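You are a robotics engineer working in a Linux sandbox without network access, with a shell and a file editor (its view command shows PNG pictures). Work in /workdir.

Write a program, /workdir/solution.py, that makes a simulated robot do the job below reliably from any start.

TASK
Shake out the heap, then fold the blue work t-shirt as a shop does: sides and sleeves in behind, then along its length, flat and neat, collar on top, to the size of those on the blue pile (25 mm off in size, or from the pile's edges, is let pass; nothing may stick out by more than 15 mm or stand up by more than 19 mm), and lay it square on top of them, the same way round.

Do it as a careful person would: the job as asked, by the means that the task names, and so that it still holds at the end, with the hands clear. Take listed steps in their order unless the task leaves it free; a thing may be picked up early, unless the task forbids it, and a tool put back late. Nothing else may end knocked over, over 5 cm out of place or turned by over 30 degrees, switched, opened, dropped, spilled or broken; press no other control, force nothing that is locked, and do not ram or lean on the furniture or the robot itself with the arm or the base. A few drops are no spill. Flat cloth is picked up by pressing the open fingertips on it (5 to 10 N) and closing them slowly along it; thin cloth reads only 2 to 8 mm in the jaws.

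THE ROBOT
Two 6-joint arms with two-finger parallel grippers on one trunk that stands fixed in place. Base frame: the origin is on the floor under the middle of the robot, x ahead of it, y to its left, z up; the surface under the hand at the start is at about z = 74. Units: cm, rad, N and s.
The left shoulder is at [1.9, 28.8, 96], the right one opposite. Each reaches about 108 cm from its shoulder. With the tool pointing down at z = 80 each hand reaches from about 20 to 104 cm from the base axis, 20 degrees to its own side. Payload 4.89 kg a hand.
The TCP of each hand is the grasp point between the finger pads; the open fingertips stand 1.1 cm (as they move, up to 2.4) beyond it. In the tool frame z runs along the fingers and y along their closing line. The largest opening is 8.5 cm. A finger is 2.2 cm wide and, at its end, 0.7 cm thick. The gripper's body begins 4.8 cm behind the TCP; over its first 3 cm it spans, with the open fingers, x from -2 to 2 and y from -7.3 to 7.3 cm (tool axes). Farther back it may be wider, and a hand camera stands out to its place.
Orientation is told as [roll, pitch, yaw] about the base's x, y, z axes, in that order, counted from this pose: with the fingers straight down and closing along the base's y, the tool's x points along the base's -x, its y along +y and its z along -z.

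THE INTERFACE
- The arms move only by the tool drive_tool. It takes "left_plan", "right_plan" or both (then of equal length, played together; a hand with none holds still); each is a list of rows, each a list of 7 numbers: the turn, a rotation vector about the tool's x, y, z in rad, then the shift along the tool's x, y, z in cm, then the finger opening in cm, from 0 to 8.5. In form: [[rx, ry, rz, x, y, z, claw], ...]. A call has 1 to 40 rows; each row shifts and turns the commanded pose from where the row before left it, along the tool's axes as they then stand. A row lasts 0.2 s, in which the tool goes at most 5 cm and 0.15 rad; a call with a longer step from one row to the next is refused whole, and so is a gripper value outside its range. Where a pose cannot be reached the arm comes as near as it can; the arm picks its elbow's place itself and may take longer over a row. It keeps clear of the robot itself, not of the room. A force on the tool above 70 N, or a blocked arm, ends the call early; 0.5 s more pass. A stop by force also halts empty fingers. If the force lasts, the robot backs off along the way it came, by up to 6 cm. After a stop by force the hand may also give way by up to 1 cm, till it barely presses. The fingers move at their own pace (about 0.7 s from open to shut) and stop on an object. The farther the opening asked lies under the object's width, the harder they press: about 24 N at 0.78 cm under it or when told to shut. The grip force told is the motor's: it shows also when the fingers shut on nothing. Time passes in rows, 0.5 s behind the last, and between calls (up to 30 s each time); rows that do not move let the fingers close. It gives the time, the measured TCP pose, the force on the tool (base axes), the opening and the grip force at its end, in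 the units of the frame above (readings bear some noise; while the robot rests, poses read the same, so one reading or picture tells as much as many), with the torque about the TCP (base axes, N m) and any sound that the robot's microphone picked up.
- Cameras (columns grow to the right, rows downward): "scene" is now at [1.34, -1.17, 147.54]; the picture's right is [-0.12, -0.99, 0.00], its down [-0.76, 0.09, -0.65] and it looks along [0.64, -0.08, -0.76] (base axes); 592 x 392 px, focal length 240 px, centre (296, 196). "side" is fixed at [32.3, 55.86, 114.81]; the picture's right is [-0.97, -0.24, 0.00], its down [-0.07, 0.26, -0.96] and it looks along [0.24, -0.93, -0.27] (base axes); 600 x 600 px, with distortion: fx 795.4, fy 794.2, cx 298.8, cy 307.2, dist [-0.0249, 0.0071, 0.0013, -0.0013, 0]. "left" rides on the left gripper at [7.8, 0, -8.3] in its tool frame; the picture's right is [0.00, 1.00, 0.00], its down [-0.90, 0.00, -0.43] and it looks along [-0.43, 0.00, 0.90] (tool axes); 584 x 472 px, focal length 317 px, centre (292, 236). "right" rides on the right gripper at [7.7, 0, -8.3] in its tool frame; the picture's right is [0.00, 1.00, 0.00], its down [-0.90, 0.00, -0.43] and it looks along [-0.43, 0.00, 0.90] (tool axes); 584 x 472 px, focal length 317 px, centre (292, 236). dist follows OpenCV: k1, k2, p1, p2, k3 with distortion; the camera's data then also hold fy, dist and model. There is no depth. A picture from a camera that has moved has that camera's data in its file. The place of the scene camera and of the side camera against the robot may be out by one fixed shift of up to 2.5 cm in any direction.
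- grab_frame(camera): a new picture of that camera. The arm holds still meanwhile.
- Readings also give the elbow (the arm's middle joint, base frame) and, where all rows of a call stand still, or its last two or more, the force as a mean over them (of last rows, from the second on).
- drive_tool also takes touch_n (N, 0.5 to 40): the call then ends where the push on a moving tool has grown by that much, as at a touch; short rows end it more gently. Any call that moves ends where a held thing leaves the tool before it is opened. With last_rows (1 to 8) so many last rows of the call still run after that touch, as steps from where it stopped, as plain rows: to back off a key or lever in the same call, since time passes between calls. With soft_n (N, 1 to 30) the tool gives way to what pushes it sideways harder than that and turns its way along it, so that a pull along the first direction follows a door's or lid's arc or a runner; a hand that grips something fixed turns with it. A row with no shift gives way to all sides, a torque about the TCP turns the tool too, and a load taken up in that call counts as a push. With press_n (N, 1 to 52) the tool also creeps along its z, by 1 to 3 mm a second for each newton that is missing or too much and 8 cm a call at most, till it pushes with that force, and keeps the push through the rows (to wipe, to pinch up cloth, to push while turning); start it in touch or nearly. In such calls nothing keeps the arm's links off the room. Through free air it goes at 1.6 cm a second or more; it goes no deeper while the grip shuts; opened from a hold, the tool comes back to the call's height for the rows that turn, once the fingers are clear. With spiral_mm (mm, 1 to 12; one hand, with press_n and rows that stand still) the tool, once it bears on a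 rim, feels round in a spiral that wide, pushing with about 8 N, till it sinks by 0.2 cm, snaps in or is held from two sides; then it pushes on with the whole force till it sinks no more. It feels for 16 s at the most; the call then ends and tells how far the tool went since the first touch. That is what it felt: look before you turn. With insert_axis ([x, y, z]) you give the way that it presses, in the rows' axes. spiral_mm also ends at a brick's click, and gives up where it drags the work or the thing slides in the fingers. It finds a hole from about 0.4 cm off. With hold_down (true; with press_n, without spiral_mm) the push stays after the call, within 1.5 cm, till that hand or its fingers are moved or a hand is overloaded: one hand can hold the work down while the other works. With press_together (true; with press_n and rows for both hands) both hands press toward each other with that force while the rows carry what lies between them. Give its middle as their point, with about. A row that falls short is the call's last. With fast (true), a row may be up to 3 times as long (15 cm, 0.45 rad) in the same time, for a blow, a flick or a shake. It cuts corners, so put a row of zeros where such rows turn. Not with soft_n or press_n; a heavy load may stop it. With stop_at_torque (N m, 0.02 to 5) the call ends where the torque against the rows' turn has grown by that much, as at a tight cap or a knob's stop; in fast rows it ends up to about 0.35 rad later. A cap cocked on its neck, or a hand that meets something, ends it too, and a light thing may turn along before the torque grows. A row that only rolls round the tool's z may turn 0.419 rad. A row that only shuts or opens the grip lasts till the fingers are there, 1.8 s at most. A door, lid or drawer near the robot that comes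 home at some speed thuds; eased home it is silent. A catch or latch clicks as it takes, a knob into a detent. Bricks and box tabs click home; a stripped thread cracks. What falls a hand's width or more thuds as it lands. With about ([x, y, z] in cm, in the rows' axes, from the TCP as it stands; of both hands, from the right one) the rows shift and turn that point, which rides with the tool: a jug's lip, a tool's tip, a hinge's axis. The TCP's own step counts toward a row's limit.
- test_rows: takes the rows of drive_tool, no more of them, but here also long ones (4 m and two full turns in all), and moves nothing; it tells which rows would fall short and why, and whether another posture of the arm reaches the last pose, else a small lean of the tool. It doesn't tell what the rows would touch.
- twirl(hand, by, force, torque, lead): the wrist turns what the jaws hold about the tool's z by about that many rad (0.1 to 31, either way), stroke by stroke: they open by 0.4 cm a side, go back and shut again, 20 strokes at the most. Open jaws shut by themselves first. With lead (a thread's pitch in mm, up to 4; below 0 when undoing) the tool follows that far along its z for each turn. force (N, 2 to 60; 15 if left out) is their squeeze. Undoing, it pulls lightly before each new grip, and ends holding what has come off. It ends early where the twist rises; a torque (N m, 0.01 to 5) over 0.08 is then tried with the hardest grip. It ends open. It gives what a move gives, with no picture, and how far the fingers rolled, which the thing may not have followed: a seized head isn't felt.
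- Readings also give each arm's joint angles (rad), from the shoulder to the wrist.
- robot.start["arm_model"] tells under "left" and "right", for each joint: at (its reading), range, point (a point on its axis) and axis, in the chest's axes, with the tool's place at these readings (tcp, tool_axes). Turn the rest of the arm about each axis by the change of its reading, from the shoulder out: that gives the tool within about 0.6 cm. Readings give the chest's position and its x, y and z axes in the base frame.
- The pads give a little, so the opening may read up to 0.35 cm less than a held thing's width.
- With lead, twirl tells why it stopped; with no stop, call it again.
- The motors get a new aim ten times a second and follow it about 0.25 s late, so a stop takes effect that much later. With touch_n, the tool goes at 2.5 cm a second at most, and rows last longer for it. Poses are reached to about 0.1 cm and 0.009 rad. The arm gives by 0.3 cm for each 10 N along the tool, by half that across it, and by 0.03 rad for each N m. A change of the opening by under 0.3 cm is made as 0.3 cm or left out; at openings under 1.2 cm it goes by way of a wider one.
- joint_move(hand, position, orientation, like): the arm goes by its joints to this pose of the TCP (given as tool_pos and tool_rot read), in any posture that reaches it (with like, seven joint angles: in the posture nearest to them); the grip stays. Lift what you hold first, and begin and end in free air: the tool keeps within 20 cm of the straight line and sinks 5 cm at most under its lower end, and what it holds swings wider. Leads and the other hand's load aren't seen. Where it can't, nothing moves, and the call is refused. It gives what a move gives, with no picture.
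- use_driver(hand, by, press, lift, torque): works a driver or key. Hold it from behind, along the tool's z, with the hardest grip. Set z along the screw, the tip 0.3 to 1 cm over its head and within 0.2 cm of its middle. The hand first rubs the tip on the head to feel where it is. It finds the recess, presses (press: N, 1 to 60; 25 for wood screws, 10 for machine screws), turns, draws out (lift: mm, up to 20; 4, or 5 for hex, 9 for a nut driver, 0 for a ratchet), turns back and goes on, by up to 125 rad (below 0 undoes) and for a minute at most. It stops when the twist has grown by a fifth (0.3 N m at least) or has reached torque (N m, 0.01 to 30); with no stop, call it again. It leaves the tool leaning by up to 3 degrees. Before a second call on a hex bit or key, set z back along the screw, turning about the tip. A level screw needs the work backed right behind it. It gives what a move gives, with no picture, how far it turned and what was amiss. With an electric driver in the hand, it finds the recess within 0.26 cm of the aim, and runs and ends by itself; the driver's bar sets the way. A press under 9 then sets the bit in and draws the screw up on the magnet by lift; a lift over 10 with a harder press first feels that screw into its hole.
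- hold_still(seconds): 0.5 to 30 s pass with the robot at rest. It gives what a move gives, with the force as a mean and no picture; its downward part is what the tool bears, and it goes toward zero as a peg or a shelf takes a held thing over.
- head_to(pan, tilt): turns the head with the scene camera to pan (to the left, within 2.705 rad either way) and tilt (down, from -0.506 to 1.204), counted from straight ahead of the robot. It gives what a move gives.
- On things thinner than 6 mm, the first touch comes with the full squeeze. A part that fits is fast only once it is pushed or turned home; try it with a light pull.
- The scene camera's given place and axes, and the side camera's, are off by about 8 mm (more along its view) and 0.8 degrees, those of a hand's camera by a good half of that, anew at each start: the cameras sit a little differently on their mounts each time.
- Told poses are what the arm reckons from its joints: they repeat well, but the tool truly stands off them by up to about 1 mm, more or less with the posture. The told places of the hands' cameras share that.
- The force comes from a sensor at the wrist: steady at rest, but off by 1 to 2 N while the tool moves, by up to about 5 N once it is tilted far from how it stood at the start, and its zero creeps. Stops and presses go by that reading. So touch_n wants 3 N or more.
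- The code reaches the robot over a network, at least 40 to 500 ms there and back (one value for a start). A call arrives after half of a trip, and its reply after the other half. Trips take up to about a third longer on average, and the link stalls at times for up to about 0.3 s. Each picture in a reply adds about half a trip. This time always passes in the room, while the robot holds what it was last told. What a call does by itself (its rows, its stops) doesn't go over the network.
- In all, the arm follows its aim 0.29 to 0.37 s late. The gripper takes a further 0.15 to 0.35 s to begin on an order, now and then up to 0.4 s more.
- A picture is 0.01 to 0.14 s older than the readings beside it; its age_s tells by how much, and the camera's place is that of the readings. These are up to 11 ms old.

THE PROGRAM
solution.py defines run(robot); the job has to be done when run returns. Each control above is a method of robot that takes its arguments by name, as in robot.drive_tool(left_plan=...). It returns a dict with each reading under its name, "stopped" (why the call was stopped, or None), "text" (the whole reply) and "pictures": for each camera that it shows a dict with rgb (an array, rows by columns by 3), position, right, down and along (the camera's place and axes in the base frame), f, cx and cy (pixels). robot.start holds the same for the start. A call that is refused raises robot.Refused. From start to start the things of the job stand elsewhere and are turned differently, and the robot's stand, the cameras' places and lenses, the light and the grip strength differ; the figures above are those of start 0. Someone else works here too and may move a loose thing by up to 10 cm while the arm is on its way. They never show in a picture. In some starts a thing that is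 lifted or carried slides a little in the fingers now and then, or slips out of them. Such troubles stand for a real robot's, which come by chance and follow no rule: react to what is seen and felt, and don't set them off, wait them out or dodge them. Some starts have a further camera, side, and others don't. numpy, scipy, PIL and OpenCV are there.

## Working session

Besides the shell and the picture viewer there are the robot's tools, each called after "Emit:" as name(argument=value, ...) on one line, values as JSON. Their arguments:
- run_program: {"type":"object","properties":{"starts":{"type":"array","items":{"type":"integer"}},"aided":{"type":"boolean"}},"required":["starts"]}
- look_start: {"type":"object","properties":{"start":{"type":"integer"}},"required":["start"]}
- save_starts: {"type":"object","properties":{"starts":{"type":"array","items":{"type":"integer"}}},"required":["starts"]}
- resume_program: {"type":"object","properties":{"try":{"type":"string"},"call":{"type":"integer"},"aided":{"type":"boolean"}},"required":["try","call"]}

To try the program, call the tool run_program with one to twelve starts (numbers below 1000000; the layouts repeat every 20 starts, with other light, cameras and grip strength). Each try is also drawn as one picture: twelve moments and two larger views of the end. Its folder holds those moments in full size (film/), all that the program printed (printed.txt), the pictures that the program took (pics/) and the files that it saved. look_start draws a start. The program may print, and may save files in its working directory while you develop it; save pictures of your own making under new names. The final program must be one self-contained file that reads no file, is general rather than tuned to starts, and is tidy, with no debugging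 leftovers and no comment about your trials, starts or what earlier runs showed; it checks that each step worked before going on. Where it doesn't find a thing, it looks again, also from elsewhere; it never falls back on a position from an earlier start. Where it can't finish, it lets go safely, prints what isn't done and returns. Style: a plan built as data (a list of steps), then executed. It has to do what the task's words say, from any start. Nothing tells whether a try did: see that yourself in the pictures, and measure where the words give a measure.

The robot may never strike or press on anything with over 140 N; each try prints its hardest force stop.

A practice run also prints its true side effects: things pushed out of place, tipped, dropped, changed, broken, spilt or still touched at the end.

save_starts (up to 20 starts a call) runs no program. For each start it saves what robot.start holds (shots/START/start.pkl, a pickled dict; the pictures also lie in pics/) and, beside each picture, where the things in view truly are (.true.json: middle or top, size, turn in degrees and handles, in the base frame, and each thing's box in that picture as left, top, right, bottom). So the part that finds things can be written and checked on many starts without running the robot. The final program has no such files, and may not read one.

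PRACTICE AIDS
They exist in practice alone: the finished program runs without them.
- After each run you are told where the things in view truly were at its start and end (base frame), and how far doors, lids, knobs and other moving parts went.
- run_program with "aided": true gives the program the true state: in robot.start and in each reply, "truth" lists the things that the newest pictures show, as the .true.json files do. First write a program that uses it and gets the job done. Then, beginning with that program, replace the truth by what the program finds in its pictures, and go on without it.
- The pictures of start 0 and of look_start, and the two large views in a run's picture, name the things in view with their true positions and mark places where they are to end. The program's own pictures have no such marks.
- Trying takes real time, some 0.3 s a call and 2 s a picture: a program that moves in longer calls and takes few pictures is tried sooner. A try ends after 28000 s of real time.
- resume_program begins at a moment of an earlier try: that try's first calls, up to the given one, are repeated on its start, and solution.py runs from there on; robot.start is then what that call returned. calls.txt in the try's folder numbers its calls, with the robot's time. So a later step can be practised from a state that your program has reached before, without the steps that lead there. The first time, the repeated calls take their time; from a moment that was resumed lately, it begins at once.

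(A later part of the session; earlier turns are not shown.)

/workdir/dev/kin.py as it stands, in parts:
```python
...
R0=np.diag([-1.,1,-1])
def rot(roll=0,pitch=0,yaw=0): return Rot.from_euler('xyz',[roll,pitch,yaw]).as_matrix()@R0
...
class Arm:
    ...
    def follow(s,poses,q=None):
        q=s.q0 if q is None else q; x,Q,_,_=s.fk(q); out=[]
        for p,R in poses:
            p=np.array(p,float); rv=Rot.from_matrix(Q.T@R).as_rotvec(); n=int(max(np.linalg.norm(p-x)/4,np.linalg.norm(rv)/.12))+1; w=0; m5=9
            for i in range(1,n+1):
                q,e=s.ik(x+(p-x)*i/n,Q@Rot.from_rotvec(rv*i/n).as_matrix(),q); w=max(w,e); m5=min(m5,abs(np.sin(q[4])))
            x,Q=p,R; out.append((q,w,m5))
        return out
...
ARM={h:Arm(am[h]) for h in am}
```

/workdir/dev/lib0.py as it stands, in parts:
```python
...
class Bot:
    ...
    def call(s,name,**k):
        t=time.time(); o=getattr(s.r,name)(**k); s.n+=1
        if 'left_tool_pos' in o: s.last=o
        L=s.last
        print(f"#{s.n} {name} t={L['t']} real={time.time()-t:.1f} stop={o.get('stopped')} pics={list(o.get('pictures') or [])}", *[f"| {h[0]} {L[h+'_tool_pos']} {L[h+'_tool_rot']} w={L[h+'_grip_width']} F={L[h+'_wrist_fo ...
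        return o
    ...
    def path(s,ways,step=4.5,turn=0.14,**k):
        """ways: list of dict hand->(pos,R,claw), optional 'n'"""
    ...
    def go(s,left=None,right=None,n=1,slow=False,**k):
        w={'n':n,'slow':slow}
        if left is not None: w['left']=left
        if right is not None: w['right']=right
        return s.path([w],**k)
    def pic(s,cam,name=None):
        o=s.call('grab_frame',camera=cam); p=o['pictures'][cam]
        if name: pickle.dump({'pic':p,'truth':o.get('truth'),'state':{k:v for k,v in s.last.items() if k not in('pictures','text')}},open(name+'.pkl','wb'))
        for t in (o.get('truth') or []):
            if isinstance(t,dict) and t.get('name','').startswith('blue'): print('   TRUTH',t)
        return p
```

View /workdir/tmp/a.png

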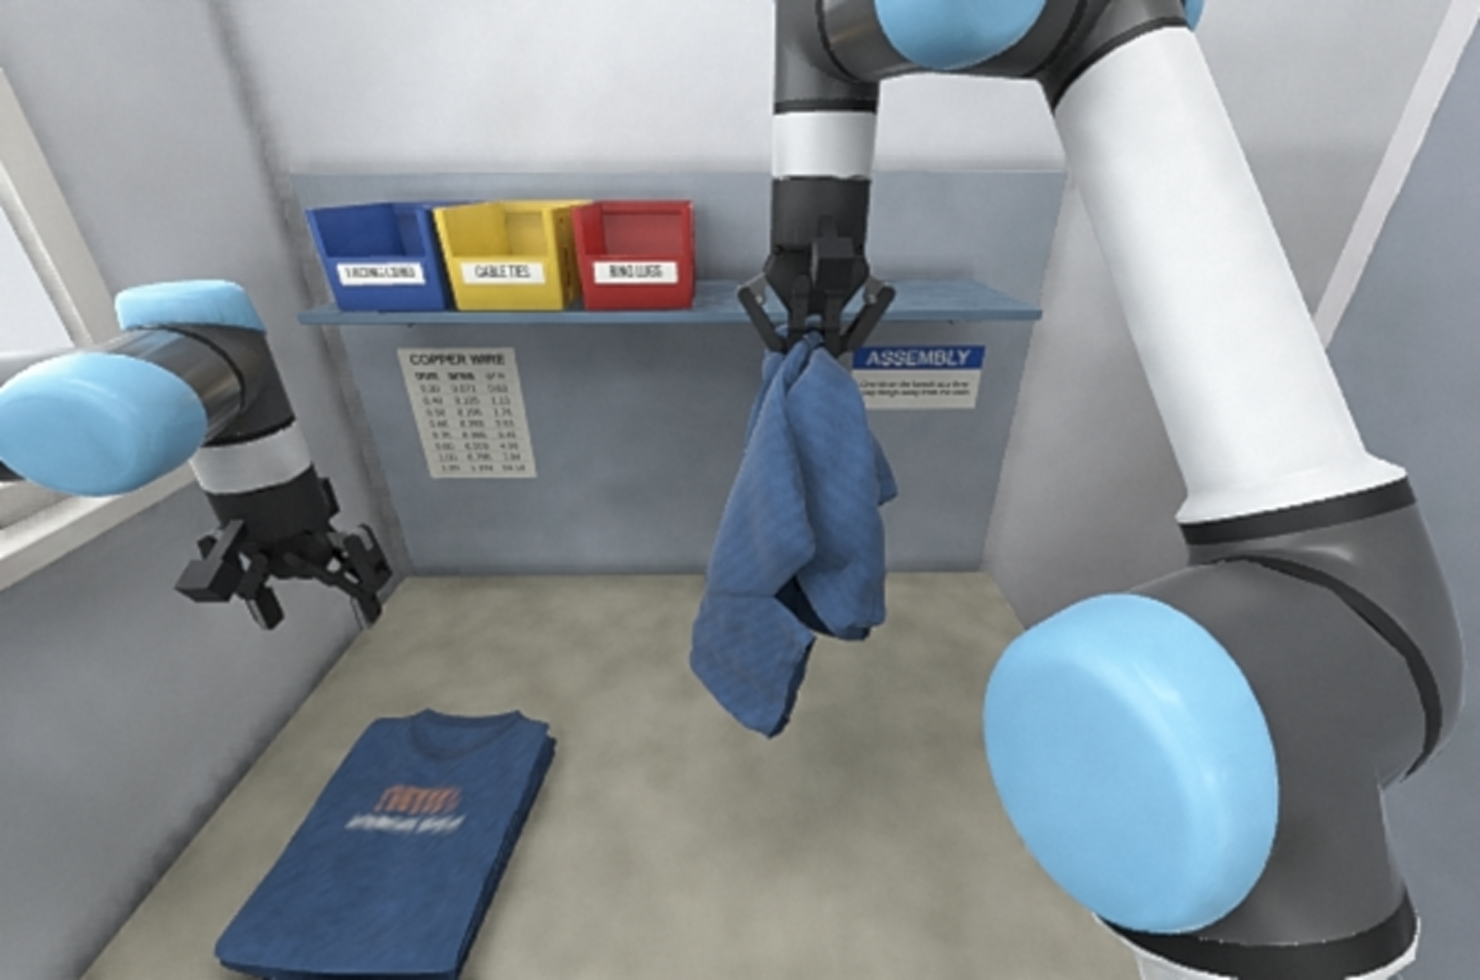

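```bash
cd /workdir; cat > dev/see0.py <<'E'
from scipy import ndimage as ndi
TZ=74.0
S=4.0; XR=(20,112); YR=(-62,78)
GX,GY=np.meshgrid(np.arange(XR[1],XR[0],-1/S),np.arange(YR[1],YR[0],-1/S),indexing='ij')
def proj(p,P):
    P=P-p['position']; d=np.maximum(P@p['along'],1e-3)
    return p['cx']+p['f']*(P@p['right'])/d, p['cy']+p['f']*(P@p['down'])/d
def topview(p,z=TZ):
    u,v=proj(p,np.stack([GX,GY,np.full_like(GX,z)],-1))
    return cv2.remap(np.ascontiguousarray(p['rgb']),u.astype('f'),v.astype('f'),cv2.INTER_LINEAR)
def blue(im):
    f=cv2.GaussianBlur(im.astype('f'),(0,0),.8); r,g,b=f[...,0],f[...,1],f[...,2]
    return ((b-r)/(b+r+12)>.17)&(g<150)
def shirt(p,z=TZ):
    m=blue(topview(p,z))&(GX>32)&(GX<107)&(GY>-54)&(GY<24)
    m=ndi.binary_opening(m,iterations=2); l,n=ndi.label(m)
    if not n: return m
    return ndi.binary_fill_holes(l==1+np.argmax(np.bincount(l.ravel())[1:]))
def camdown(x,y,z,yaw=0): 
    R=rot(0,-0.0,yaw)@Rot.from_rotvec([0,0.444,0]).as_matrix()
    return np.array([x,y,z])-R@np.array([7.8,0,-8.3]),R
E
cat > tmp/t1.py <<'E'
import sys; sys.path.insert(0,'dev')
from kin import *
import cv2
exec(open('dev/see0.py').read())
np.set_printoptions(precision=2,suppress=True,linewidth=150)
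p,R=camdown(60,-10,130); print(p,R@np.array([-.43,0,.9]),Rot.from_matrix(R@R0.T).as_euler('xyz'))
for h in ARM:
  a=ARM[h]
  for pitch in (.444,.2,0,-.2):
    for x,y in ((40,-15),(50,-15),(60,-15),(70,-15),(50,0),(60,0)):
      R=rot(0,pitch,0)
      r=a.follow([((x,y,90),R)]+[((x,y,z),R) for z in range(92,170,2)])
      ok=[90+2*i for i,t in enumerate(r) if t[1]<.3]
      print((x,y),(ok[0],ok[-1]) if ok else None,end='  ')
    print(h,'pitch',pitch)
for h in ARM:
  a=ARM[h]; print(h,'max x with tool down at z=76 / pitch -.4')
  for pitch in (0,-.4):
   for y in range(-50,61,10):
    R=rot(0,pitch,0)
    r=a.follow([((40,y,76),R)]+[((x,y,76),R) for x in range(42,120,2)])
    ok=[40+2*i for i,t in enumerate(r) if t[1]<.3]
    print(y,(ok[-1]) if ok else None,end=' | ')
   print()
E
python3 tmp/t1.py
```

```text
[ 63.48 -10.   119.15] [ 0.  0. -1.] [0.   0.44 0.  ]
(40, -15) (90, 124)  (50, -15) (90, 114)  (60, -15) (90, 100)  (70, -15) None  (50, 0) (90, 126)  (60, 0) (90, 116)  left pitch 0.444
(40, -15) (90, 128)  (50, -15) (90, 120)  (60, -15) (90, 110)  (70, -15) (90, 92)  (50, 0) (90, 132)  (60, 0) (90, 124)  left pitch 0.2
(40, -15) (90, 132)  (50, -15) (90, 126)  (60, -15) (90, 118)  (70, -15) (90, 104)  (50, 0) (90, 136)  (60, 0) (90, 130)  left pitch 0
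(40, -15) (90, 136)  (50, -15) (90, 130)  (60, -15) (90, 124)  (70, -15) (90, 114)  (50, 0) (90, 140)  (60, 0) (90, 134)  left pitch -0.2
(40, -15) (90, 140)  (50, -15) (90, 134)  (60, -15) (90, 126)  (70, -15) (90, 112)  (50, 0) (90, 126)  (60, 0) (90, 116)  right pitch 0.444
(40, -15) (90, 144)  (50, -15) (90, 138)  (60, -15) (90, 132)  (70, -15) (90, 122)  (50, 0) (90, 132)  (60, 0) (90, 124)  right pitch 0.2
(40, -15) (90, 146)  (50, -15) (90, 142)  (60, -15) (90, 136)  (70, -15) (90, 128)  (50, 0) (90, 136)  (60, 0) (90, 130)  right pitch 0
(40, -15) (90, 150)  (50, -15) (90, 146)  (60, -15) (90, 142)  (70, -15) (90, 134)  (50, 0) (90, 140)  (60, 0) (90, 134)  right pitch -0.2
left max x with tool down at z=76 / pitch -.4
-50 None | -40 48 | -30 64 | -20 74 | -10 82 | 0 88 | 10 92 | 20 94 | 30 96 | 40 98 | 50 98 | 60 96 | 
-50 None | -40 58 | -30 72 | -20 82 | -10 90 | 0 96 | 10 100 | 20 104 | 30 106 | 40 106 | 50 106 | 60 104 | 
right max x with tool down at z=76 / pitch -.4
-50 98 | -40 98 | -30 96 | -20 94 | -10 92 | 0 88 | 10 82 | 20 74 | 30 64 | 40 48 | 50 None | 60 None | 
-50 106 | -40 106 | -30 106 | -20 104 | -10 100 | 0 96 | 10 90 | 20 82 | 30 72 | 40 58 | 50 None | 60 None | 
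```

```bash
cd /workdir; cat dev/lib0.py dev/see0.py > solution.py; cat >> solution.py <<E
T0=$(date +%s)
E
cat >> solution.py <<'E'
PARK={'left':[55,42,105],'right':[55,-52,105]}
def F(b,ways,**k): return b.path(ways,step=13,turn=.4,fast=True,**k)
def run(robot):
    print('wall',time.time()-T0)
    if time.time()-T0>330: return
    b=Bot(robot)
    t=[x for x in robot.start['truth'] if x['name'].startswith('blue')][0]
    b.call('head_to',pan=-0.1,tilt=0.72)
    x,y,_=t['centre']; z=t['top_z']
    F(b,[dict(left=([55,42,105],rot()),right=([x,y,z+6],rot(),5)),dict(right=([x,y,z-3.5],),n=3)])
    b.go(right=(None,None,0),n=6)
    h='right'
    for it in range(2):
        sg=1 if h=='left' else -1; o='left' if h=='right' else 'right'
        Rh=rot(0,-1.2,-sg*.4)
        F(b,[{h:([50,-8,125],rot(0,-.5,-sg*.3))},{h:([50,-8,166],Rh)}])
        b.call('hold_still',seconds=.6)
        b.pic('scene',f'hang{it}')
        if h=='right': ways=[{h:([50,14,150],Rh)},{h:([50,8,125],Rh),'step':8},{h:([60,-25,92],rot(0,-.4,0)),'step':8},{h:([66,-45,78],rot()),'step':8}]
        else: ways=[{h:([52,-25,150],Rh)},{h:([52,-25,135],Rh),'step':8},{h:([60,0,100],rot(0,-.4,0)),'step':8},{h:([68,20,80],rot()),'step':8}]
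        F(b,ways+[{h:(None,None,6),'n':4},{h:([PARK[h][0],ways[-1][h][0][1],105],)},{h:(PARK[h],rot())}])
        p=b.pic('scene',f'laid{it}'); m=shirt(p); cv2.imwrite(f'top{it}.png',np.hstack([topview(p)[:,:,::-1],np.dstack([m*255]*3).astype('u1')]))
        if it==1: break
        P=np.stack([GX[m],GY[m]],1); g=np.array(ways[-1][h][0][:2]); d=np.linalg.norm(P-g,axis=1); tip=P[d.argmax()]
        u=(tip-g)/d.max(); c=P[np.linalg.norm(P-tip,axis=1)<4].mean(0); print('tip',tip,c)
        yaw=(np.arctan2(u[1],u[0])+np.pi/2)%np.pi-np.pi/2
        F(b,[{o:([*c,86],rot(0,0,yaw),7)},{o:([*c,76.5],),'n':2}])
        b.pic(o,'before')
        b.go(**{o:([*c,74],)},touch_n=4)
        b.go(**{o:(None,None,0)},n=8,slow=True,press_n=7)
        b.pic(o,'pinched')
        h=o
    print('wall',time.time()-T0)
E
```

```text
(no output)
```

Emit:
run_program(starts=[0,1,3,9,2,4,5,13,6,7,11,15], aided=true)

```text
start 0: the program ran to its end; ended at 36 s after 18 calls; force stops 0; side effects: none; picture: runs/003_start0/film.png
truly, at the start (base frame, cm): blue work t-shirt middle [58.4, -4.5, 78.1], its own corners (two of the hem, then the upper outer ends) [[48.9, -5.8, 74.9], [59.2, -2.3, 74.1], [49.8, -15.2, 74.8], [50.8, 1.9, 74.1]], the middle of its top edge [69.0, -8.0, 74.4], 12% lying open; folded work t-shirt middle [55.9, 43.6, 76.9], turned -93.0 degrees; folded work t-shirt middle [56.4, 42.4, 74.9], turned -95.0 degrees
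truly, at the end (base frame, cm): blue work t-shirt middle [62.4, -14.9, 76.2], its own corners (two of the hem, then the upper outer ends) [[58.4, -12.8, 74.1], [53.1, -29.0, 77.6], [66.7, 21.0, 76.0], [61.8, -33.5, 74.1]], the middle of its top edge [52.8, -10.8, 74.2], 27% lying open; folded work t-shirt middle [55.9, 43.6, 76.9], turned -93.0 degrees; folded work t-shirt middle [56.4, 42.4, 74.9], turned -95.0 degrees
 [-0.003, -0.019, 0.01] w=6.04 F=[0.1, -0.2, -0.1]
#12 drive_tool t=25.6 real=62.2 stop=None pics=[] | l [65.33, -8.2, 76.55] [0.008, -0.002, -1.559] w=0.4 F=[1.3, 0.0, 6.8] | r [55.92, -44.95, 103.18] [-0.003, -0.019, 0.01] w=6.04 F=[0.0, -0.1, -0.2]
#13 grab_frame t=25.6 real=2.7 stop=None pics=['left'] | l [65.33, -8.2, 76.55] [0.008, -0.002, -1.559] w=0.4 F=[1.3, 0.0, 6.8] | r [55.92, -44.95, 103.18] [-0.003, -0.019, 0.01] w=6.04 F=[0.0, -0.1, -0.2]
   TRUTH {'name': 'blue work t-shirt', 'centre': [62.1, -28.4, 76.2], 'corners': [[74.9, -36.5, 74.7], [65.4, -5.7, 74.2], [45.6, -23.8, 74.9], [63.7, -47.6, 75.6]], 'top_z': 81.0, 'own_corners': [[54.3, -30.0, 74.2], [64.3, -25.9, 74.1], [65.3, -7.2, 75.1], [48.2, -22.6, 74.1]], 'lies_open': 0.23, 'neck': [60.7, -14.2, 77.4]}
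#14 drive_tool t=28.1 real=66.1 stop=None pics=[] | l [50.39, -8.02, 165.73] [-0.005, -1.194, -0.396] w=0.36 F=[-0.4, -2.6, -3.0] | r [55.94, -44.95, 103.17] [-0.003, -0.019, 0.01] w=6.04 F=[0.2, 0.0, 0.1]
#15 hold_still t=29.2 real=15.8 stop=None pics=[] | l [50.44, -8.05, 165.73] [-0.002, -1.195, -0.4] w=0.36 F=[0.2, -1.6, -3.8] | r [55.95, -44.96, 103.16] [-0.003, -0.019, 0.01] w=6.04 F=[0.2, 0.0, 0.2]
#16 grab_frame t=29.2 real=1.9 stop=None pics=['scene'] | l [50.44, -8.05, 165.73] [-0.002, -1.195, -0.4] w=0.36 F=[0.2, -1.6, -3.8] | r [55.95, -44.96, 103.16] [-0.003, -0.019, 0.01] w=6.04 F=[0.2, 0.0, 0.2]
   TRUTH {'name': 'blue work t-shirt', 'centre': [53.5, -8.3, 126.9], 'corners': [[63.9, -5.9, 106.7], [55.2, 2.2, 97.3], [44.9, -7.0, 114.5], [54.7, -17.5, 104.5]], 'top_z': 167.3, 'own_corners': [[53.0, -4.1, 91.1], [47.3, -4.6, 114.4], [51.5, -8.5, 164.4], [49.8, -14.4, 99.8]], 'lies_open': 0.08, 'neck': [47.9, -1.1, 133.8]}
#17 drive_tool t=35.6 real=85.0 stop=None pics=[] | l [54.81, 41.89, 104.99] [-0.005, 0.002, 0.002] w=6.0 F=[-0.2, -0.2, 0.2] | r [55.93, -44.93, 103.15] [-0.003, -0.019, 0.01] w=6.04 F=[0.3, -0.4, -0.2]
#18 grab_frame t=35.6 real=1.5 stop=None pics=['scene'] | l [54.81, 41.89, 104.99] [-0.005, 0.002, 0.002] w=6.0 F=[-0.2, -0.2, 0.2] | r [55.93, -44.93, 103.15] [-0.003, -0.019, 0.01] w=6.04 F=[0.3, -0.4, -0.2]
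   TRUTH {'name': 'blue work t-shirt', 'centre': [62.4, -14.9, 76.2], 'corners': [[70.1, 20.0, 74.8], [66.3, 22.5, 74.4], [51.7, -31.7, 75.6], [65.9, -38.0, 74.6]], 'top_z': 80.5, 'own_corners': [[58.4, -12.8, 74.1], [53.1, -29.0, 77.6], [66.7, 21.0, 76.0], [61.8, -33.5, 74.1]], 'lies_open': 0.27, 'neck': [52.8, -10.8, 74.2]}
wall 671.2471883296967

start 1: the program ran to its end; ended at 37 s after 18 calls; force stops 0; side effects: none; picture: runs/003_start1/film.png
truly, at the start (base frame, cm): blue work t-shirt middle [59.4, -6.6, 78.6], its own corners (two of the hem, then the upper outer ends) [[69.2, -10.9, 74.2], [66.0, -9.0, 74.1], [69.0, -2.7, 77.0], [69.0, -4.1, 74.4]], the middle of its top edge [53.6, -4.5, 81.9], 12% lying open; folded work t-shirt middle [59.3, 45.2, 76.9], turned -81.0 degrees; folded work t-shirt middle [59.8, 45.4, 74.9], turned -84.0 degrees
truly, at the end (base frame, cm): blue work t-shirt middle [60.8, -15.8, 75.9], its own corners (two of the hem, then the upper outer ends) [[62.5, 9.9, 74.2], [69.9, 20.3, 74.2], [62.1, -30.6, 74.7], [69.7, -29.3, 74.1]], the middle of its top edge [49.2, -23.5, 74.2], 29% lying open; folded work t-shirt middle [59.3, 45.2, 76.9], turned -81.0 degrees; folded work t-shirt middle [59.8, 45.4, 74.9], turned -84.0 degrees
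 r [65.66, -44.82, 78.11] [0.01, 0.005, 0.008] w=6.05 F=[-0.6, 0.4, 0.5]
#12 drive_tool t=25.4 real=63.2 stop=None pics=[] | l [52.47, 10.14, 76.46] [0.0, -0.001, -1.318] w=0.35 F=[-0.8, -0.5, 6.4] | r [65.66, -44.82, 78.11] [0.01, 0.005, 0.008] w=6.05 F=[-0.3, 0.3, 0.5]
#13 grab_frame t=25.4 real=3.6 stop=None pics=['left'] | l [52.47, 10.14, 76.46] [0.0, -0.001, -1.318] w=0.35 F=[-0.8, -0.5, 6.4] | r [65.66, -44.82, 78.11] [0.01, 0.005, 0.008] w=6.05 F=[-0.3, 0.3, 0.5]
   TRUTH {'name': 'blue work t-shirt', 'centre': [58.3, -20.1, 75.9], 'corners': [[72.0, -41.5, 75.1], [62.4, 7.7, 74.4], [52.1, 11.3, 74.7], [62.6, -44.5, 76.4]], 'top_z': 81.2, 'own_corners': [[62.8, -5.8, 74.1], [54.1, 8.4, 74.4], [50.8, -0.3, 79.4], [68.9, -30.1, 74.1]], 'lies_open': 0.27, 'neck': [53.6, -29.6, 77.8]}
#14 drive_tool t=28.7 real=65.8 stop=None pics=[] | l [50.06, -8.02, 165.75] [-0.003, -1.199, -0.398] w=0.33 F=[1.9, -0.4, -2.8] | r [65.64, -44.81, 78.11] [0.012, 0.005, 0.008] w=6.05 F=[0.2, 0.6, 0.3]
#15 hold_still t=30.1 real=17.4 stop=None pics=[] | l [50.05, -8.0, 165.74] [-0.002, -1.199, -0.398] w=0.33 F=[1.7, 0.0, -2.8] | r [65.64, -44.8, 78.1] [0.012, 0.005, 0.008] w=6.05 F=[-0.1, 0.6, 0.4]
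#16 grab_frame t=30.1 real=2.3 stop=None pics=['scene'] | l [50.05, -8.0, 165.74] [-0.002, -1.199, -0.398] w=0.33 F=[1.7, 0.0, -2.8] | r [65.64, -44.8, 78.1] [0.012, 0.005, 0.008] w=6.05 F=[-0.1, 0.6, 0.4]
   TRUTH {'name': 'blue work t-shirt', 'centre': [54.0, -10.6, 127.1], 'corners': [[62.9, -7.4, 98.4], [56.5, 3.8, 130.7], [41.6, -11.2, 100.6], [58.7, -20.6, 99.2]], 'top_z': 167.8, 'own_corners': [[54.5, -9.0, 134.2], [53.0, -8.6, 165.6], [56.6, -7.9, 111.5], [62.3, -7.5, 97.8]], 'lies_open': 0.08, 'neck': [42.0, -12.1, 100.3]}
#17 drive_tool t=36.6 real=86.8 stop=None pics=[] | l [55.09, 42.04, 105.01] [-0.001, -0.003, -0.004] w=6.05 F=[-0.1, 0.0, -0.1] | r [65.7, -44.83, 78.13] [0.01, 0.005, 0.008] w=6.05 F=[-0.4, 0.7, 0.0]
#18 grab_frame t=36.6 real=1.6 stop=None pics=['scene'] | l [55.09, 42.04, 105.01] [-0.001, -0.003, -0.004] w=6.05 F=[-0.1, 0.0, -0.1] | r [65.7, -44.83, 78.13] [0.01, 0.005, 0.008] w=6.05 F=[-0.4, 0.7, 0.0]
   TRUTH {'name': 'blue work t-shirt', 'centre': [60.8, -15.8, 75.9], 'corners': [[74.0, 17.8, 75.1], [67.0, 22.1, 74.3], [45.0, -30.3, 76.1], [71.6, -34.1, 75.4]], 'top_z': 80.8, 'own_corners': [[62.5, 9.9, 74.2], [69.9, 20.3, 74.2], [62.1, -30.6, 74.7], [69.7, -29.3, 74.1]], 'lies_open': 0.29, 'neck': [49.2, -23.5, 74.2]}
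wall 702.2193903923035

start 3: the program ran to its end; ended at 40 s after 18 calls; force stops 0; side effects: none; picture: runs/003_start3/film.png
truly, at the start (base frame, cm): blue work t-shirt middle [59.6, -7.5, 78.1], its own corners (two of the hem, then the upper outer ends) [[69.1, -6.2, 74.9], [58.8, -9.7, 74.1], [68.2, 3.2, 74.8], [67.2, -14.0, 74.1]], the middle of its top edge [49.0, -4.0, 74.4], 12% lying open; folded work t-shirt middle [59.7, 42.6, 76.9], turned -108.0 degrees; folded work t-shirt middle [59.7, 42.7, 74.9], turned -111.0 degrees
truly, at the end (base frame, cm): blue work t-shirt middle [62.4, -11.1, 76.0], its own corners (two of the hem, then the upper outer ends) [[54.2, -17.8, 74.2], [61.5, -24.6, 76.2], [67.7, 20.8, 75.6], [62.4, -33.6, 74.1]], the middle of its top edge [64.3, -1.0, 74.5], 26% lying open; folded work t-shirt middle [59.7, 42.6, 76.9], turned -108.0 degrees; folded work t-shirt middle [59.7, 42.7, 74.9], turned -111.0 degrees
0.012] w=5.98 F=[-0.2, 0.5, 0.8]
#12 drive_tool t=29.2 real=105.7 stop=None pics=[] | l [48.25, -12.55, 76.67] [0.0, -0.006, -1.068] w=0.59 F=[0.4, 0.5, 6.1] | r [55.86, -45.13, 103.55] [-0.007, -0.019, 0.012] w=5.98 F=[-0.1, 0.5, 0.8]
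#13 grab_frame t=29.2 real=4.0 stop=None pics=['left'] | l [48.25, -12.55, 76.67] [0.0, -0.006, -1.068] w=0.59 F=[0.4, 0.5, 6.1] | r [55.86, -45.13, 103.55] [-0.007, -0.019, 0.012] w=5.98 F=[-0.1, 0.5, 0.8]
   TRUTH {'name': 'blue work t-shirt', 'centre': [60.0, -29.2, 76.1], 'corners': [[71.5, -40.0, 75.9], [56.9, -10.3, 75.1], [46.1, -10.0, 75.4], [65.9, -49.2, 77.3]], 'top_z': 80.9, 'own_corners': [[66.1, -24.6, 74.2], [54.8, -12.6, 76.6], [47.9, -12.3, 74.1], [61.5, -23.6, 74.1]], 'lies_open': 0.18, 'neck': [59.8, -16.6, 74.7]}
#14 drive_tool t=31.8 real=73.4 stop=None pics=[] | l [50.07, -8.24, 165.68] [-0.002, -1.192, -0.396] w=0.56 F=[-0.5, -1.6, -3.5] | r [55.83, -45.12, 103.54] [-0.007, -0.019, 0.012] w=5.98 F=[-0.7, 0.5, 1.0]
#15 hold_still t=32.9 real=17.7 stop=None pics=[] | l [50.11, -8.26, 165.68] [0.0, -1.194, -0.398] w=0.56 F=[-0.8, -0.5, -3.5] | r [55.84, -45.12, 103.53] [-0.007, -0.019, 0.012] w=5.98 F=[-0.6, 0.5, 1.0]
#16 grab_frame t=32.9 real=2.1 stop=None pics=['scene'] | l [50.11, -8.26, 165.68] [0.0, -1.194, -0.398] w=0.56 F=[-0.8, -0.5, -3.5] | r [55.84, -45.12, 103.53] [-0.007, -0.019, 0.012] w=5.98 F=[-0.6, 0.5, 1.0]
   TRUTH {'name': 'blue work t-shirt', 'centre': [53.9, -10.9, 132.8], 'corners': [[62.0, -5.2, 117.2], [49.1, -3.0, 147.0], [44.8, -16.2, 113.1], [61.4, -18.0, 113.8]], 'top_z': 167.9, 'own_corners': [[52.6, -9.9, 95.7], [54.7, -6.5, 118.6], [52.2, -9.3, 164.4], [59.5, -9.3, 107.7]], 'lies_open': 0.07, 'neck': [52.9, -5.8, 141.7]}
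#17 drive_tool t=40.1 real=78.2 stop=None pics=[] | l [55.12, 42.11, 104.99] [0.003, -0.002, -0.003] w=5.98 F=[-0.5, -0.5, 0.0] | r [55.84, -45.09, 103.52] [-0.007, -0.019, 0.012] w=5.98 F=[-0.2, 0.8, 0.3]
#18 grab_frame t=40.1 real=1.5 stop=None pics=['scene'] | l [55.12, 42.11, 104.99] [0.003, -0.002, -0.003] w=5.98 F=[-0.5, -0.5, 0.0] | r [55.84, -45.09, 103.52] [-0.007, -0.019, 0.012] w=5.98 F=[-0.2, 0.8, 0.3]
   TRUTH {'name': 'blue work t-shirt', 'centre': [62.4, -11.1, 76.0], 'corners': [[70.7, 22.5, 77.6], [67.5, 23.9, 76.8], [47.7, -28.9, 74.7], [67.6, -33.1, 74.6]], 'top_z': 81.0, 'own_corners': [[54.2, -17.8, 74.2], [61.5, -24.6, 76.2], [67.7, 20.8, 75.6], [62.4, -33.6, 74.1]], 'lies_open': 0.26, 'neck': [64.3, -1.0, 74.5]}
wall 754.8296687602997

start 9: the program ran to its end; ended at 36 s after 18 calls; force stops 0; side effects: ws shirt is still touched; picture: runs/003_start9/film.png
truly, at the start (base frame, cm): blue work t-shirt middle [58.6, -5.4, 78.6], its own corners (two of the hem, then the upper outer ends) [[48.8, -1.1, 74.2], [52.0, -3.0, 74.1], [49.0, -9.3, 77.0], [49.0, -8.0, 74.4]], the middle of its top edge [64.4, -7.5, 81.9], 12% lying open; folded work t-shirt middle [59.5, 42.0, 76.9], turned -79.0 degrees; folded work t-shirt middle [60.0, 42.0, 74.9], turned -82.0 degrees
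truly, at the end (base frame, cm): blue work t-shirt middle [59.7, -28.9, 76.8], its own corners (two of the hem, then the upper outer ends) [[47.3, -27.0, 74.2], [50.7, -15.1, 78.6], [69.3, -26.1, 75.8], [57.7, -32.0, 74.5]], the middle of its top edge [63.0, -25.1, 74.2], 21% lying open; folded work t-shirt middle [59.5, 42.0, 76.9], turned -79.0 degrees; folded work t-shirt middle [60.0, 42.0, 74.9], turned -82.0 degrees
] | l [52.89, 11.27, 76.51] [0.007, 0.0, -1.34] w=0.4 F=[0.5, 0.5, 8.0] | r [66.13, -44.69, 78.27] [0.01, -0.002, 0.004] w=6.05 F=[0.4, 0.3, 0.1]
#13 grab_frame t=24.9 real=3.1 stop=None pics=['left'] | l [52.89, 11.27, 76.51] [0.007, 0.0, -1.34] w=0.4 F=[0.5, 0.5, 8.0] | r [66.13, -44.69, 78.27] [0.01, -0.002, 0.004] w=6.05 F=[0.4, 0.3, 0.1]
   TRUTH {'name': 'blue work t-shirt', 'centre': [60.9, -21.7, 75.9], 'corners': [[69.2, -44.9, 75.8], [57.9, 9.5, 76.4], [52.7, 12.1, 75.2], [57.1, -41.7, 75.2]], 'top_z': 80.8, 'own_corners': [[59.1, -6.7, 74.2], [53.0, 11.3, 74.3], [57.0, -12.8, 74.1], [56.2, -32.1, 74.1]], 'lies_open': 0.29, 'neck': [67.1, -30.7, 75.5]}
#14 drive_tool t=27.9 real=126.5 stop=stopped in row 9 (right hand): the arm was blocked (forearm on something outside); the commanded pose is now the measured one pics=[] | l [50.45, -7.72, 165.29] [-0.021, -1.171, -0.379] w=0.0 F=[1.7, -3.2, -2.2] | r [66.03, -43.86, 79.07] [0.046, 0.007, 0.021] w=6.05 F=[-0.9, 1.9, -2.1]
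#15 hold_still t=29.1 real=28.9 stop=None pics=[] | l [50.6, -7.86, 165.18] [-0.019, -1.17, -0.382] w=0.0 F=[1.2, -3.2, -1.8] | r [66.0, -43.91, 79.02] [0.044, 0.004, 0.019] w=6.05 F=[0.4, -0.6, 0.0]
#16 grab_frame t=29.1 real=2.1 stop=None pics=['scene'] | l [50.6, -7.86, 165.18] [-0.019, -1.17, -0.382] w=0.0 F=[1.2, -3.2, -1.8] | r [66.0, -43.91, 79.02] [0.044, 0.004, 0.019] w=6.05 F=[0.4, -0.6, 0.0]
   TRUTH {'name': 'blue work t-shirt', 'centre': [59.7, -28.9, 76.8], 'corners': [[71.7, -16.6, 74.4], [48.5, -13.0, 74.7], [43.2, -32.3, 75.2], [68.8, -41.0, 75.0]], 'top_z': 83.2, 'own_corners': [[47.3, -27.0, 74.2], [50.7, -15.1, 78.6], [69.3, -26.1, 75.8], [57.7, -32.1, 74.5]], 'lies_open': 0.21, 'neck': [63.0, -25.1, 74.2]}
#17 drive_tool t=36.2 real=70.1 stop=None pics=[] | l [55.07, 42.14, 105.16] [0.002, 0.003, -0.003] w=6.08 F=[0.2, -0.1, 0.7] | r [66.03, -43.88, 79.03] [0.044, 0.004, 0.019] w=6.05 F=[-0.4, -0.4, -0.4]
#18 grab_frame t=36.2 real=2.5 stop=None pics=['scene'] | l [55.07, 42.14, 105.16] [0.002, 0.003, -0.003] w=6.08 F=[0.2, -0.1, 0.7] | r [66.03, -43.88, 79.03] [0.044, 0.004, 0.019] w=6.05 F=[-0.4, -0.4, -0.4]
   TRUTH {'name': 'blue work t-shirt', 'centre': [59.7, -28.9, 76.8], 'corners': [[71.7, -16.6, 74.4], [48.5, -12.9, 74.7], [43.2, -32.3, 75.2], [68.8, -41.0, 75.0]], 'top_z': 83.2, 'own_corners': [[47.3, -27.0, 74.2], [50.7, -15.1, 78.6], [69.3, -26.1, 75.8], [57.7, -32.0, 74.5]], 'lies_open': 0.21, 'neck': [63.0, -25.1, 74.2]}
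wall 734.1210792064667

start 2: the program ran to its end; ended at 43 s after 18 calls; force stops 0; side effects: none; picture: runs/003_start2/film.png
truly, at the start (base frame, cm): blue work t-shirt middle [58.4, -4.5, 78.1], its own corners (two of the hem, then the upper outer ends) [[48.9, -5.8, 74.9], [59.2, -2.3, 74.1], [49.8, -15.2, 74.8], [50.8, 1.9, 74.1]], the middle of its top edge [69.0, -8.0, 74.4], 12% lying open; folded work t-shirt middle [59.3, 40.5, 76.9], turned -91.0 degrees; folded work t-shirt middle [59.9, 39.5, 74.9], turned -94.0 degrees
truly, at the end (base frame, cm): blue work t-shirt middle [58.0, -13.0, 76.5], its own corners (two of the hem, then the upper outer ends) [[61.5, -10.6, 74.6], [54.6, -25.4, 76.4], [69.3, 20.9, 74.8], [61.1, -20.1, 74.1]], the middle of its top edge [54.6, -11.5, 80.4], 20% lying open; folded work t-shirt middle [59.3, 40.5, 76.9], turned -91.0 degrees; folded work t-shirt middle [59.9, 39.5, 74.9], turned -94.0 degrees
r [55.62, -44.93, 103.95] [0.0, -0.024, 0.01] w=5.97 F=[0.8, -0.3, -0.4]
#12 drive_tool t=30.6 real=64.3 stop=None pics=[] | l [68.2, -7.24, 76.63] [0.0, 0.002, 1.503] w=0.41 F=[-1.2, 0.0, 6.5] | r [55.6, -44.93, 103.96] [0.0, -0.024, 0.01] w=5.97 F=[0.7, 0.0, -0.4]
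#13 grab_frame t=30.6 real=7.2 stop=None pics=['left'] | l [68.2, -7.24, 76.63] [0.0, 0.002, 1.503] w=0.41 F=[-1.2, 0.0, 6.5] | r [55.6, -44.93, 103.96] [0.0, -0.024, 0.01] w=5.97 F=[0.7, 0.0, -0.4]
   TRUTH {'name': 'blue work t-shirt', 'centre': [62.7, -27.7, 76.3], 'corners': [[74.6, -34.6, 74.8], [68.5, -4.8, 74.5], [43.6, -21.7, 74.5], [62.6, -46.4, 75.4]], 'top_z': 82.0, 'own_corners': [[53.4, -31.2, 74.2], [57.7, -22.6, 74.2], [68.3, -5.5, 74.1], [45.8, -20.6, 74.1]], 'lies_open': 0.24, 'neck': [62.2, -12.9, 77.4]}
#14 drive_tool t=34.1 real=69.0 stop=None pics=[] | l [49.88, -7.92, 165.67] [0.011, -1.199, -0.411] w=0.36 F=[-2.2, -4.2, -0.4] | r [55.6, -44.92, 103.96] [0.0, -0.024, 0.01] w=5.97 F=[1.0, -0.7, -0.5]
#15 hold_still t=35.5 real=17.3 stop=None pics=[] | l [50.0, -8.0, 165.63] [0.011, -1.199, -0.411] w=0.36 F=[-1.7, -4.5, -0.7] | r [55.62, -44.95, 103.94] [0.0, -0.024, 0.009] w=5.97 F=[0.8, -0.8, 0.0]
#16 grab_frame t=35.5 real=4.8 stop=None pics=['scene'] | l [50.0, -8.0, 165.63] [0.011, -1.199, -0.411] w=0.36 F=[-1.7, -4.5, -0.7] | r [55.62, -44.95, 103.94] [0.0, -0.024, 0.009] w=5.97 F=[0.8, -0.8, 0.0]
   TRUTH {'name': 'blue work t-shirt', 'centre': [51.7, -9.0, 122.9], 'corners': [[59.1, -11.7, 100.2], [53.7, 1.2, 99.6], [42.2, -6.1, 103.0], [46.7, -19.6, 137.1]], 'top_z': 167.5, 'own_corners': [[53.1, -12.2, 87.0], [53.3, -3.1, 111.1], [52.8, -9.3, 166.2], [58.8, -9.7, 95.4]], 'lies_open': 0.07, 'neck': [47.3, -17.4, 129.3]}
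#17 drive_tool t=42.7 real=66.6 stop=None pics=[] | l [55.09, 41.75, 104.87] [-0.011, -0.004, -0.005] w=6.04 F=[0.3, -0.4, -0.2] | r [55.65, -44.9, 103.95] [0.0, -0.024, 0.01] w=5.97 F=[0.4, 0.1, -0.5]
#18 grab_frame t=42.7 real=2.0 stop=None pics=['scene'] | l [55.09, 41.75, 104.87] [-0.011, -0.004, -0.005] w=6.04 F=[0.3, -0.4, -0.2] | r [55.65, -44.9, 103.95] [0.0, -0.024, 0.01] w=5.97 F=[0.4, 0.1, -0.5]
   TRUTH {'name': 'blue work t-shirt', 'centre': [58.0, -13.0, 76.5], 'corners': [[69.6, 21.2, 75.9], [66.2, 21.0, 77.0], [46.7, -26.7, 75.8], [60.5, -30.8, 76.4]], 'top_z': 82.8, 'own_corners': [[61.5, -10.6, 74.6], [54.6, -25.4, 76.4], [69.3, 20.9, 74.8], [61.1, -20.1, 74.1]], 'lies_open': 0.2, 'neck': [54.6, -11.5, 80.4]}
wall 755.3609712123871

start 4: the program ran to its end; ended at 42 s after 18 calls; force stops 0; side effects: none; picture: runs/003_start4/film.png
truly, at the start (base frame, cm): blue work t-shirt middle [59.4, -6.6, 78.6], its own corners (two of the hem, then the upper outer ends) [[69.2, -10.9, 74.2], [66.0, -9.0, 74.1], [69.0, -2.7, 77.0], [69.0, -4.1, 74.4]], the middle of its top edge [53.6, -4.5, 81.9], 12% lying open
truly, at the end (base frame, cm): blue work t-shirt middle [60.0, -15.2, 75.9], its own corners (two of the hem, then the upper outer ends) [[58.6, 1.1, 74.2], [68.7, 21.6, 74.2], [67.5, -27.2, 74.7], [48.0, -22.8, 74.1]], the middle of its top edge [60.3, -25.8, 74.1], 30% lying open; folded work t-shirt middle [60.1, 44.4, 76.9], turned -74.0 degrees; folded work t-shirt middle [60.5, 43.9, 74.9], turned -77.0 degrees
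 103.5] [-0.008, -0.016, 0.018] w=6.0 F=[-0.3, 0.2, -0.1]
#12 drive_tool t=30.6 real=70.5 stop=None pics=[] | l [58.77, 9.05, 76.63] [0.002, 0.0, -1.447] w=0.35 F=[-0.7, 0.2, 7.9] | r [55.76, -45.08, 103.5] [-0.008, -0.016, 0.018] w=6.0 F=[0.2, 0.3, -0.1]
#13 grab_frame t=30.6 real=5.4 stop=None pics=['left'] | l [58.77, 9.05, 76.63] [0.002, 0.0, -1.447] w=0.35 F=[-0.7, 0.2, 7.9] | r [55.76, -45.08, 103.5] [-0.008, -0.016, 0.018] w=6.0 F=[0.2, 0.3, -0.1]
   TRUTH {'name': 'blue work t-shirt', 'centre': [58.6, -19.4, 75.9], 'corners': [[68.2, -42.9, 74.6], [58.7, 10.0, 74.9], [49.7, 7.4, 76.6], [60.6, -43.2, 75.2]], 'top_z': 80.4, 'own_corners': [[66.1, 2.7, 75.4], [62.4, 4.3, 74.2], [49.7, -0.8, 75.3], [68.4, -28.7, 75.5]], 'lies_open': 0.26, 'neck': [55.1, -28.5, 78.6]}
#14 drive_tool t=33.7 real=67.0 stop=None pics=[] | l [50.07, -7.87, 165.77] [0.0, -1.192, -0.396] w=0.35 F=[1.4, -0.9, -0.5] | r [55.78, -45.07, 103.49] [-0.009, -0.016, 0.019] w=6.0 F=[0.0, 0.3, -0.6]
#15 hold_still t=35.0 real=18.4 stop=None pics=[] | l [50.16, -7.89, 165.74] [-0.012, -1.203, -0.386] w=0.35 F=[0.9, -1.4, -0.3] | r [55.78, -45.07, 103.49] [-0.009, -0.014, 0.017] w=6.0 F=[-0.1, 0.2, -0.4]
#16 grab_frame t=35.0 real=3.4 stop=None pics=['scene'] | l [50.16, -7.89, 165.74] [-0.012, -1.203, -0.386] w=0.35 F=[0.9, -1.4, -0.3] | r [55.78, -45.07, 103.49] [-0.009, -0.014, 0.017] w=6.0 F=[-0.1, 0.2, -0.4]
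   TRUTH {'name': 'blue work t-shirt', 'centre': [53.4, -9.0, 127.3], 'corners': [[67.0, -5.8, 133.4], [50.6, 1.9, 124.0], [43.5, -3.8, 99.4], [53.3, -20.9, 97.1]], 'top_z': 167.8, 'own_corners': [[63.5, -3.2, 134.3], [53.9, -5.0, 165.5], [62.1, -7.2, 113.4], [44.7, -5.3, 96.4]], 'lies_open': 0.09, 'neck': [56.9, -5.8, 101.9]}
#17 drive_tool t=41.5 real=78.6 stop=None pics=[] | l [54.76, 42.18, 105.13] [-0.005, 0.002, -0.002] w=6.05 F=[-0.5, -0.1, -0.1] | r [55.79, -45.05, 103.49] [-0.009, -0.016, 0.019] w=6.0 F=[0.0, 0.4, -0.2]
#18 grab_frame t=41.5 real=1.8 stop=None pics=['scene'] | l [54.76, 42.18, 105.13] [-0.005, 0.002, -0.002] w=6.05 F=[-0.5, -0.1, -0.1] | r [55.79, -45.05, 103.49] [-0.009, -0.016, 0.019] w=6.0 F=[0.0, 0.4, -0.2]
   TRUTH {'name': 'blue work t-shirt', 'centre': [60.0, -15.2, 75.9], 'corners': [[73.5, 20.8, 76.0], [69.0, 22.0, 75.6], [42.2, -31.2, 75.4], [59.0, -39.0, 77.8]], 'top_z': 80.9, 'own_corners': [[58.6, 1.1, 74.2], [68.7, 21.6, 74.2], [67.5, -27.2, 74.7], [48.0, -22.8, 74.1]], 'lies_open': 0.3, 'neck': [60.3, -25.8, 74.1]}
wall 678.0489675998688

start 5: the program ran to its end; ended at 39 s after 18 calls; force stops 0; side effects: none; picture: runs/003_start5/film.png
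truly, at the start (base frame, cm): blue work t-shirt middle [59.6, -7.5, 78.1], its own corners (two of the hem, then the upper outer ends) [[69.1, -6.2, 74.9], [58.8, -9.7, 74.1], [68.2, 3.2, 74.8], [67.2, -14.0, 74.1]], the middle of its top edge [49.0, -4.0, 74.4], 12% lying open; folded work t-shirt middle [55.9, 41.7, 76.9], turned -83.0 degrees; folded work t-shirt middle [56.4, 41.6, 74.9], turned -86.0 degrees
truly, at the end (base frame, cm): blue work t-shirt middle [64.3, -11.3, 75.6], its own corners (two of the hem, then the upper outer ends) [[55.1, -30.7, 74.2], [51.2, -23.7, 77.8], [67.1, 18.4, 76.6], [72.7, -34.4, 75.1]], the middle of its top edge [63.5, -1.7, 74.2], 33% lying open; folded work t-shirt middle [55.9, 41.7, 76.9], turned -83.0 degrees; folded work t-shirt middle [56.4, 41.6, 74.9], turned -86.0 degrees
0.014, 0.0, 0.012] w=5.95 F=[-0.2, 0.5, 0.5]
#12 drive_tool t=27.5 real=96.8 stop=None pics=[] | l [49.05, -13.67, 76.94] [0.003, -0.007, -1.068] w=0.56 F=[1.4, 0.7, 6.7] | r [66.1, -44.73, 78.26] [0.014, -0.002, 0.01] w=5.95 F=[-0.2, 0.9, 0.3]
#13 grab_frame t=27.5 real=7.7 stop=None pics=['left'] | l [49.05, -13.67, 76.94] [0.003, -0.007, -1.068] w=0.56 F=[1.4, 0.7, 6.7] | r [66.1, -44.73, 78.26] [0.014, -0.002, 0.01] w=5.95 F=[-0.2, 0.9, 0.3]
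   TRUTH {'name': 'blue work t-shirt', 'centre': [59.9, -29.7, 75.9], 'corners': [[73.7, -27.4, 74.6], [56.1, -11.3, 74.4], [47.3, -11.1, 76.2], [66.5, -49.4, 77.4]], 'top_z': 79.9, 'own_corners': [[66.3, -24.9, 74.2], [54.6, -13.1, 76.6], [48.3, -13.8, 74.1], [59.7, -23.1, 74.1]], 'lies_open': 0.18, 'neck': [61.8, -15.9, 74.9]}
#14 drive_tool t=30.5 real=75.7 stop=None pics=[] | l [50.22, -8.37, 165.67] [0.007, -1.189, -0.407] w=0.52 F=[2.8, -1.0, -2.3] | r [66.07, -44.77, 78.18] [0.014, -0.002, 0.012] w=6.01 F=[-0.2, -0.1, 0.0]
#15 hold_still t=31.8 real=15.8 stop=None pics=[] | l [50.28, -8.5, 165.62] [0.012, -1.189, -0.412] w=0.52 F=[2.3, -1.1, -2.2] | r [66.08, -44.78, 78.18] [0.012, -0.002, 0.01] w=6.01 F=[-0.2, -0.1, -0.3]
#16 grab_frame t=31.8 real=3.9 stop=None pics=['scene'] | l [50.28, -8.5, 165.62] [0.012, -1.189, -0.412] w=0.52 F=[2.3, -1.1, -2.2] | r [66.08, -44.78, 78.18] [0.012, -0.002, 0.01] w=6.01 F=[-0.2, -0.1, -0.3]
   TRUTH {'name': 'blue work t-shirt', 'centre': [54.8, -12.5, 133.2], 'corners': [[64.3, -17.7, 108.9], [52.9, -0.2, 135.6], [48.0, -5.5, 149.1], [49.0, -21.3, 117.7]], 'top_z': 168.0, 'own_corners': [[52.7, -16.6, 95.8], [52.3, -16.7, 117.6], [52.1, -10.7, 164.2], [61.3, -13.7, 109.1]], 'lies_open': 0.07, 'neck': [52.1, -3.4, 142.7]}
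#17 drive_tool t=38.6 real=66.7 stop=None pics=[] | l [55.26, 41.87, 104.91] [-0.011, -0.002, -0.004] w=6.08 F=[-0.1, 0.1, -0.1] | r [66.12, -44.78, 78.21] [0.012, 0.0, 0.012] w=6.01 F=[-0.2, 0.6, -0.6]
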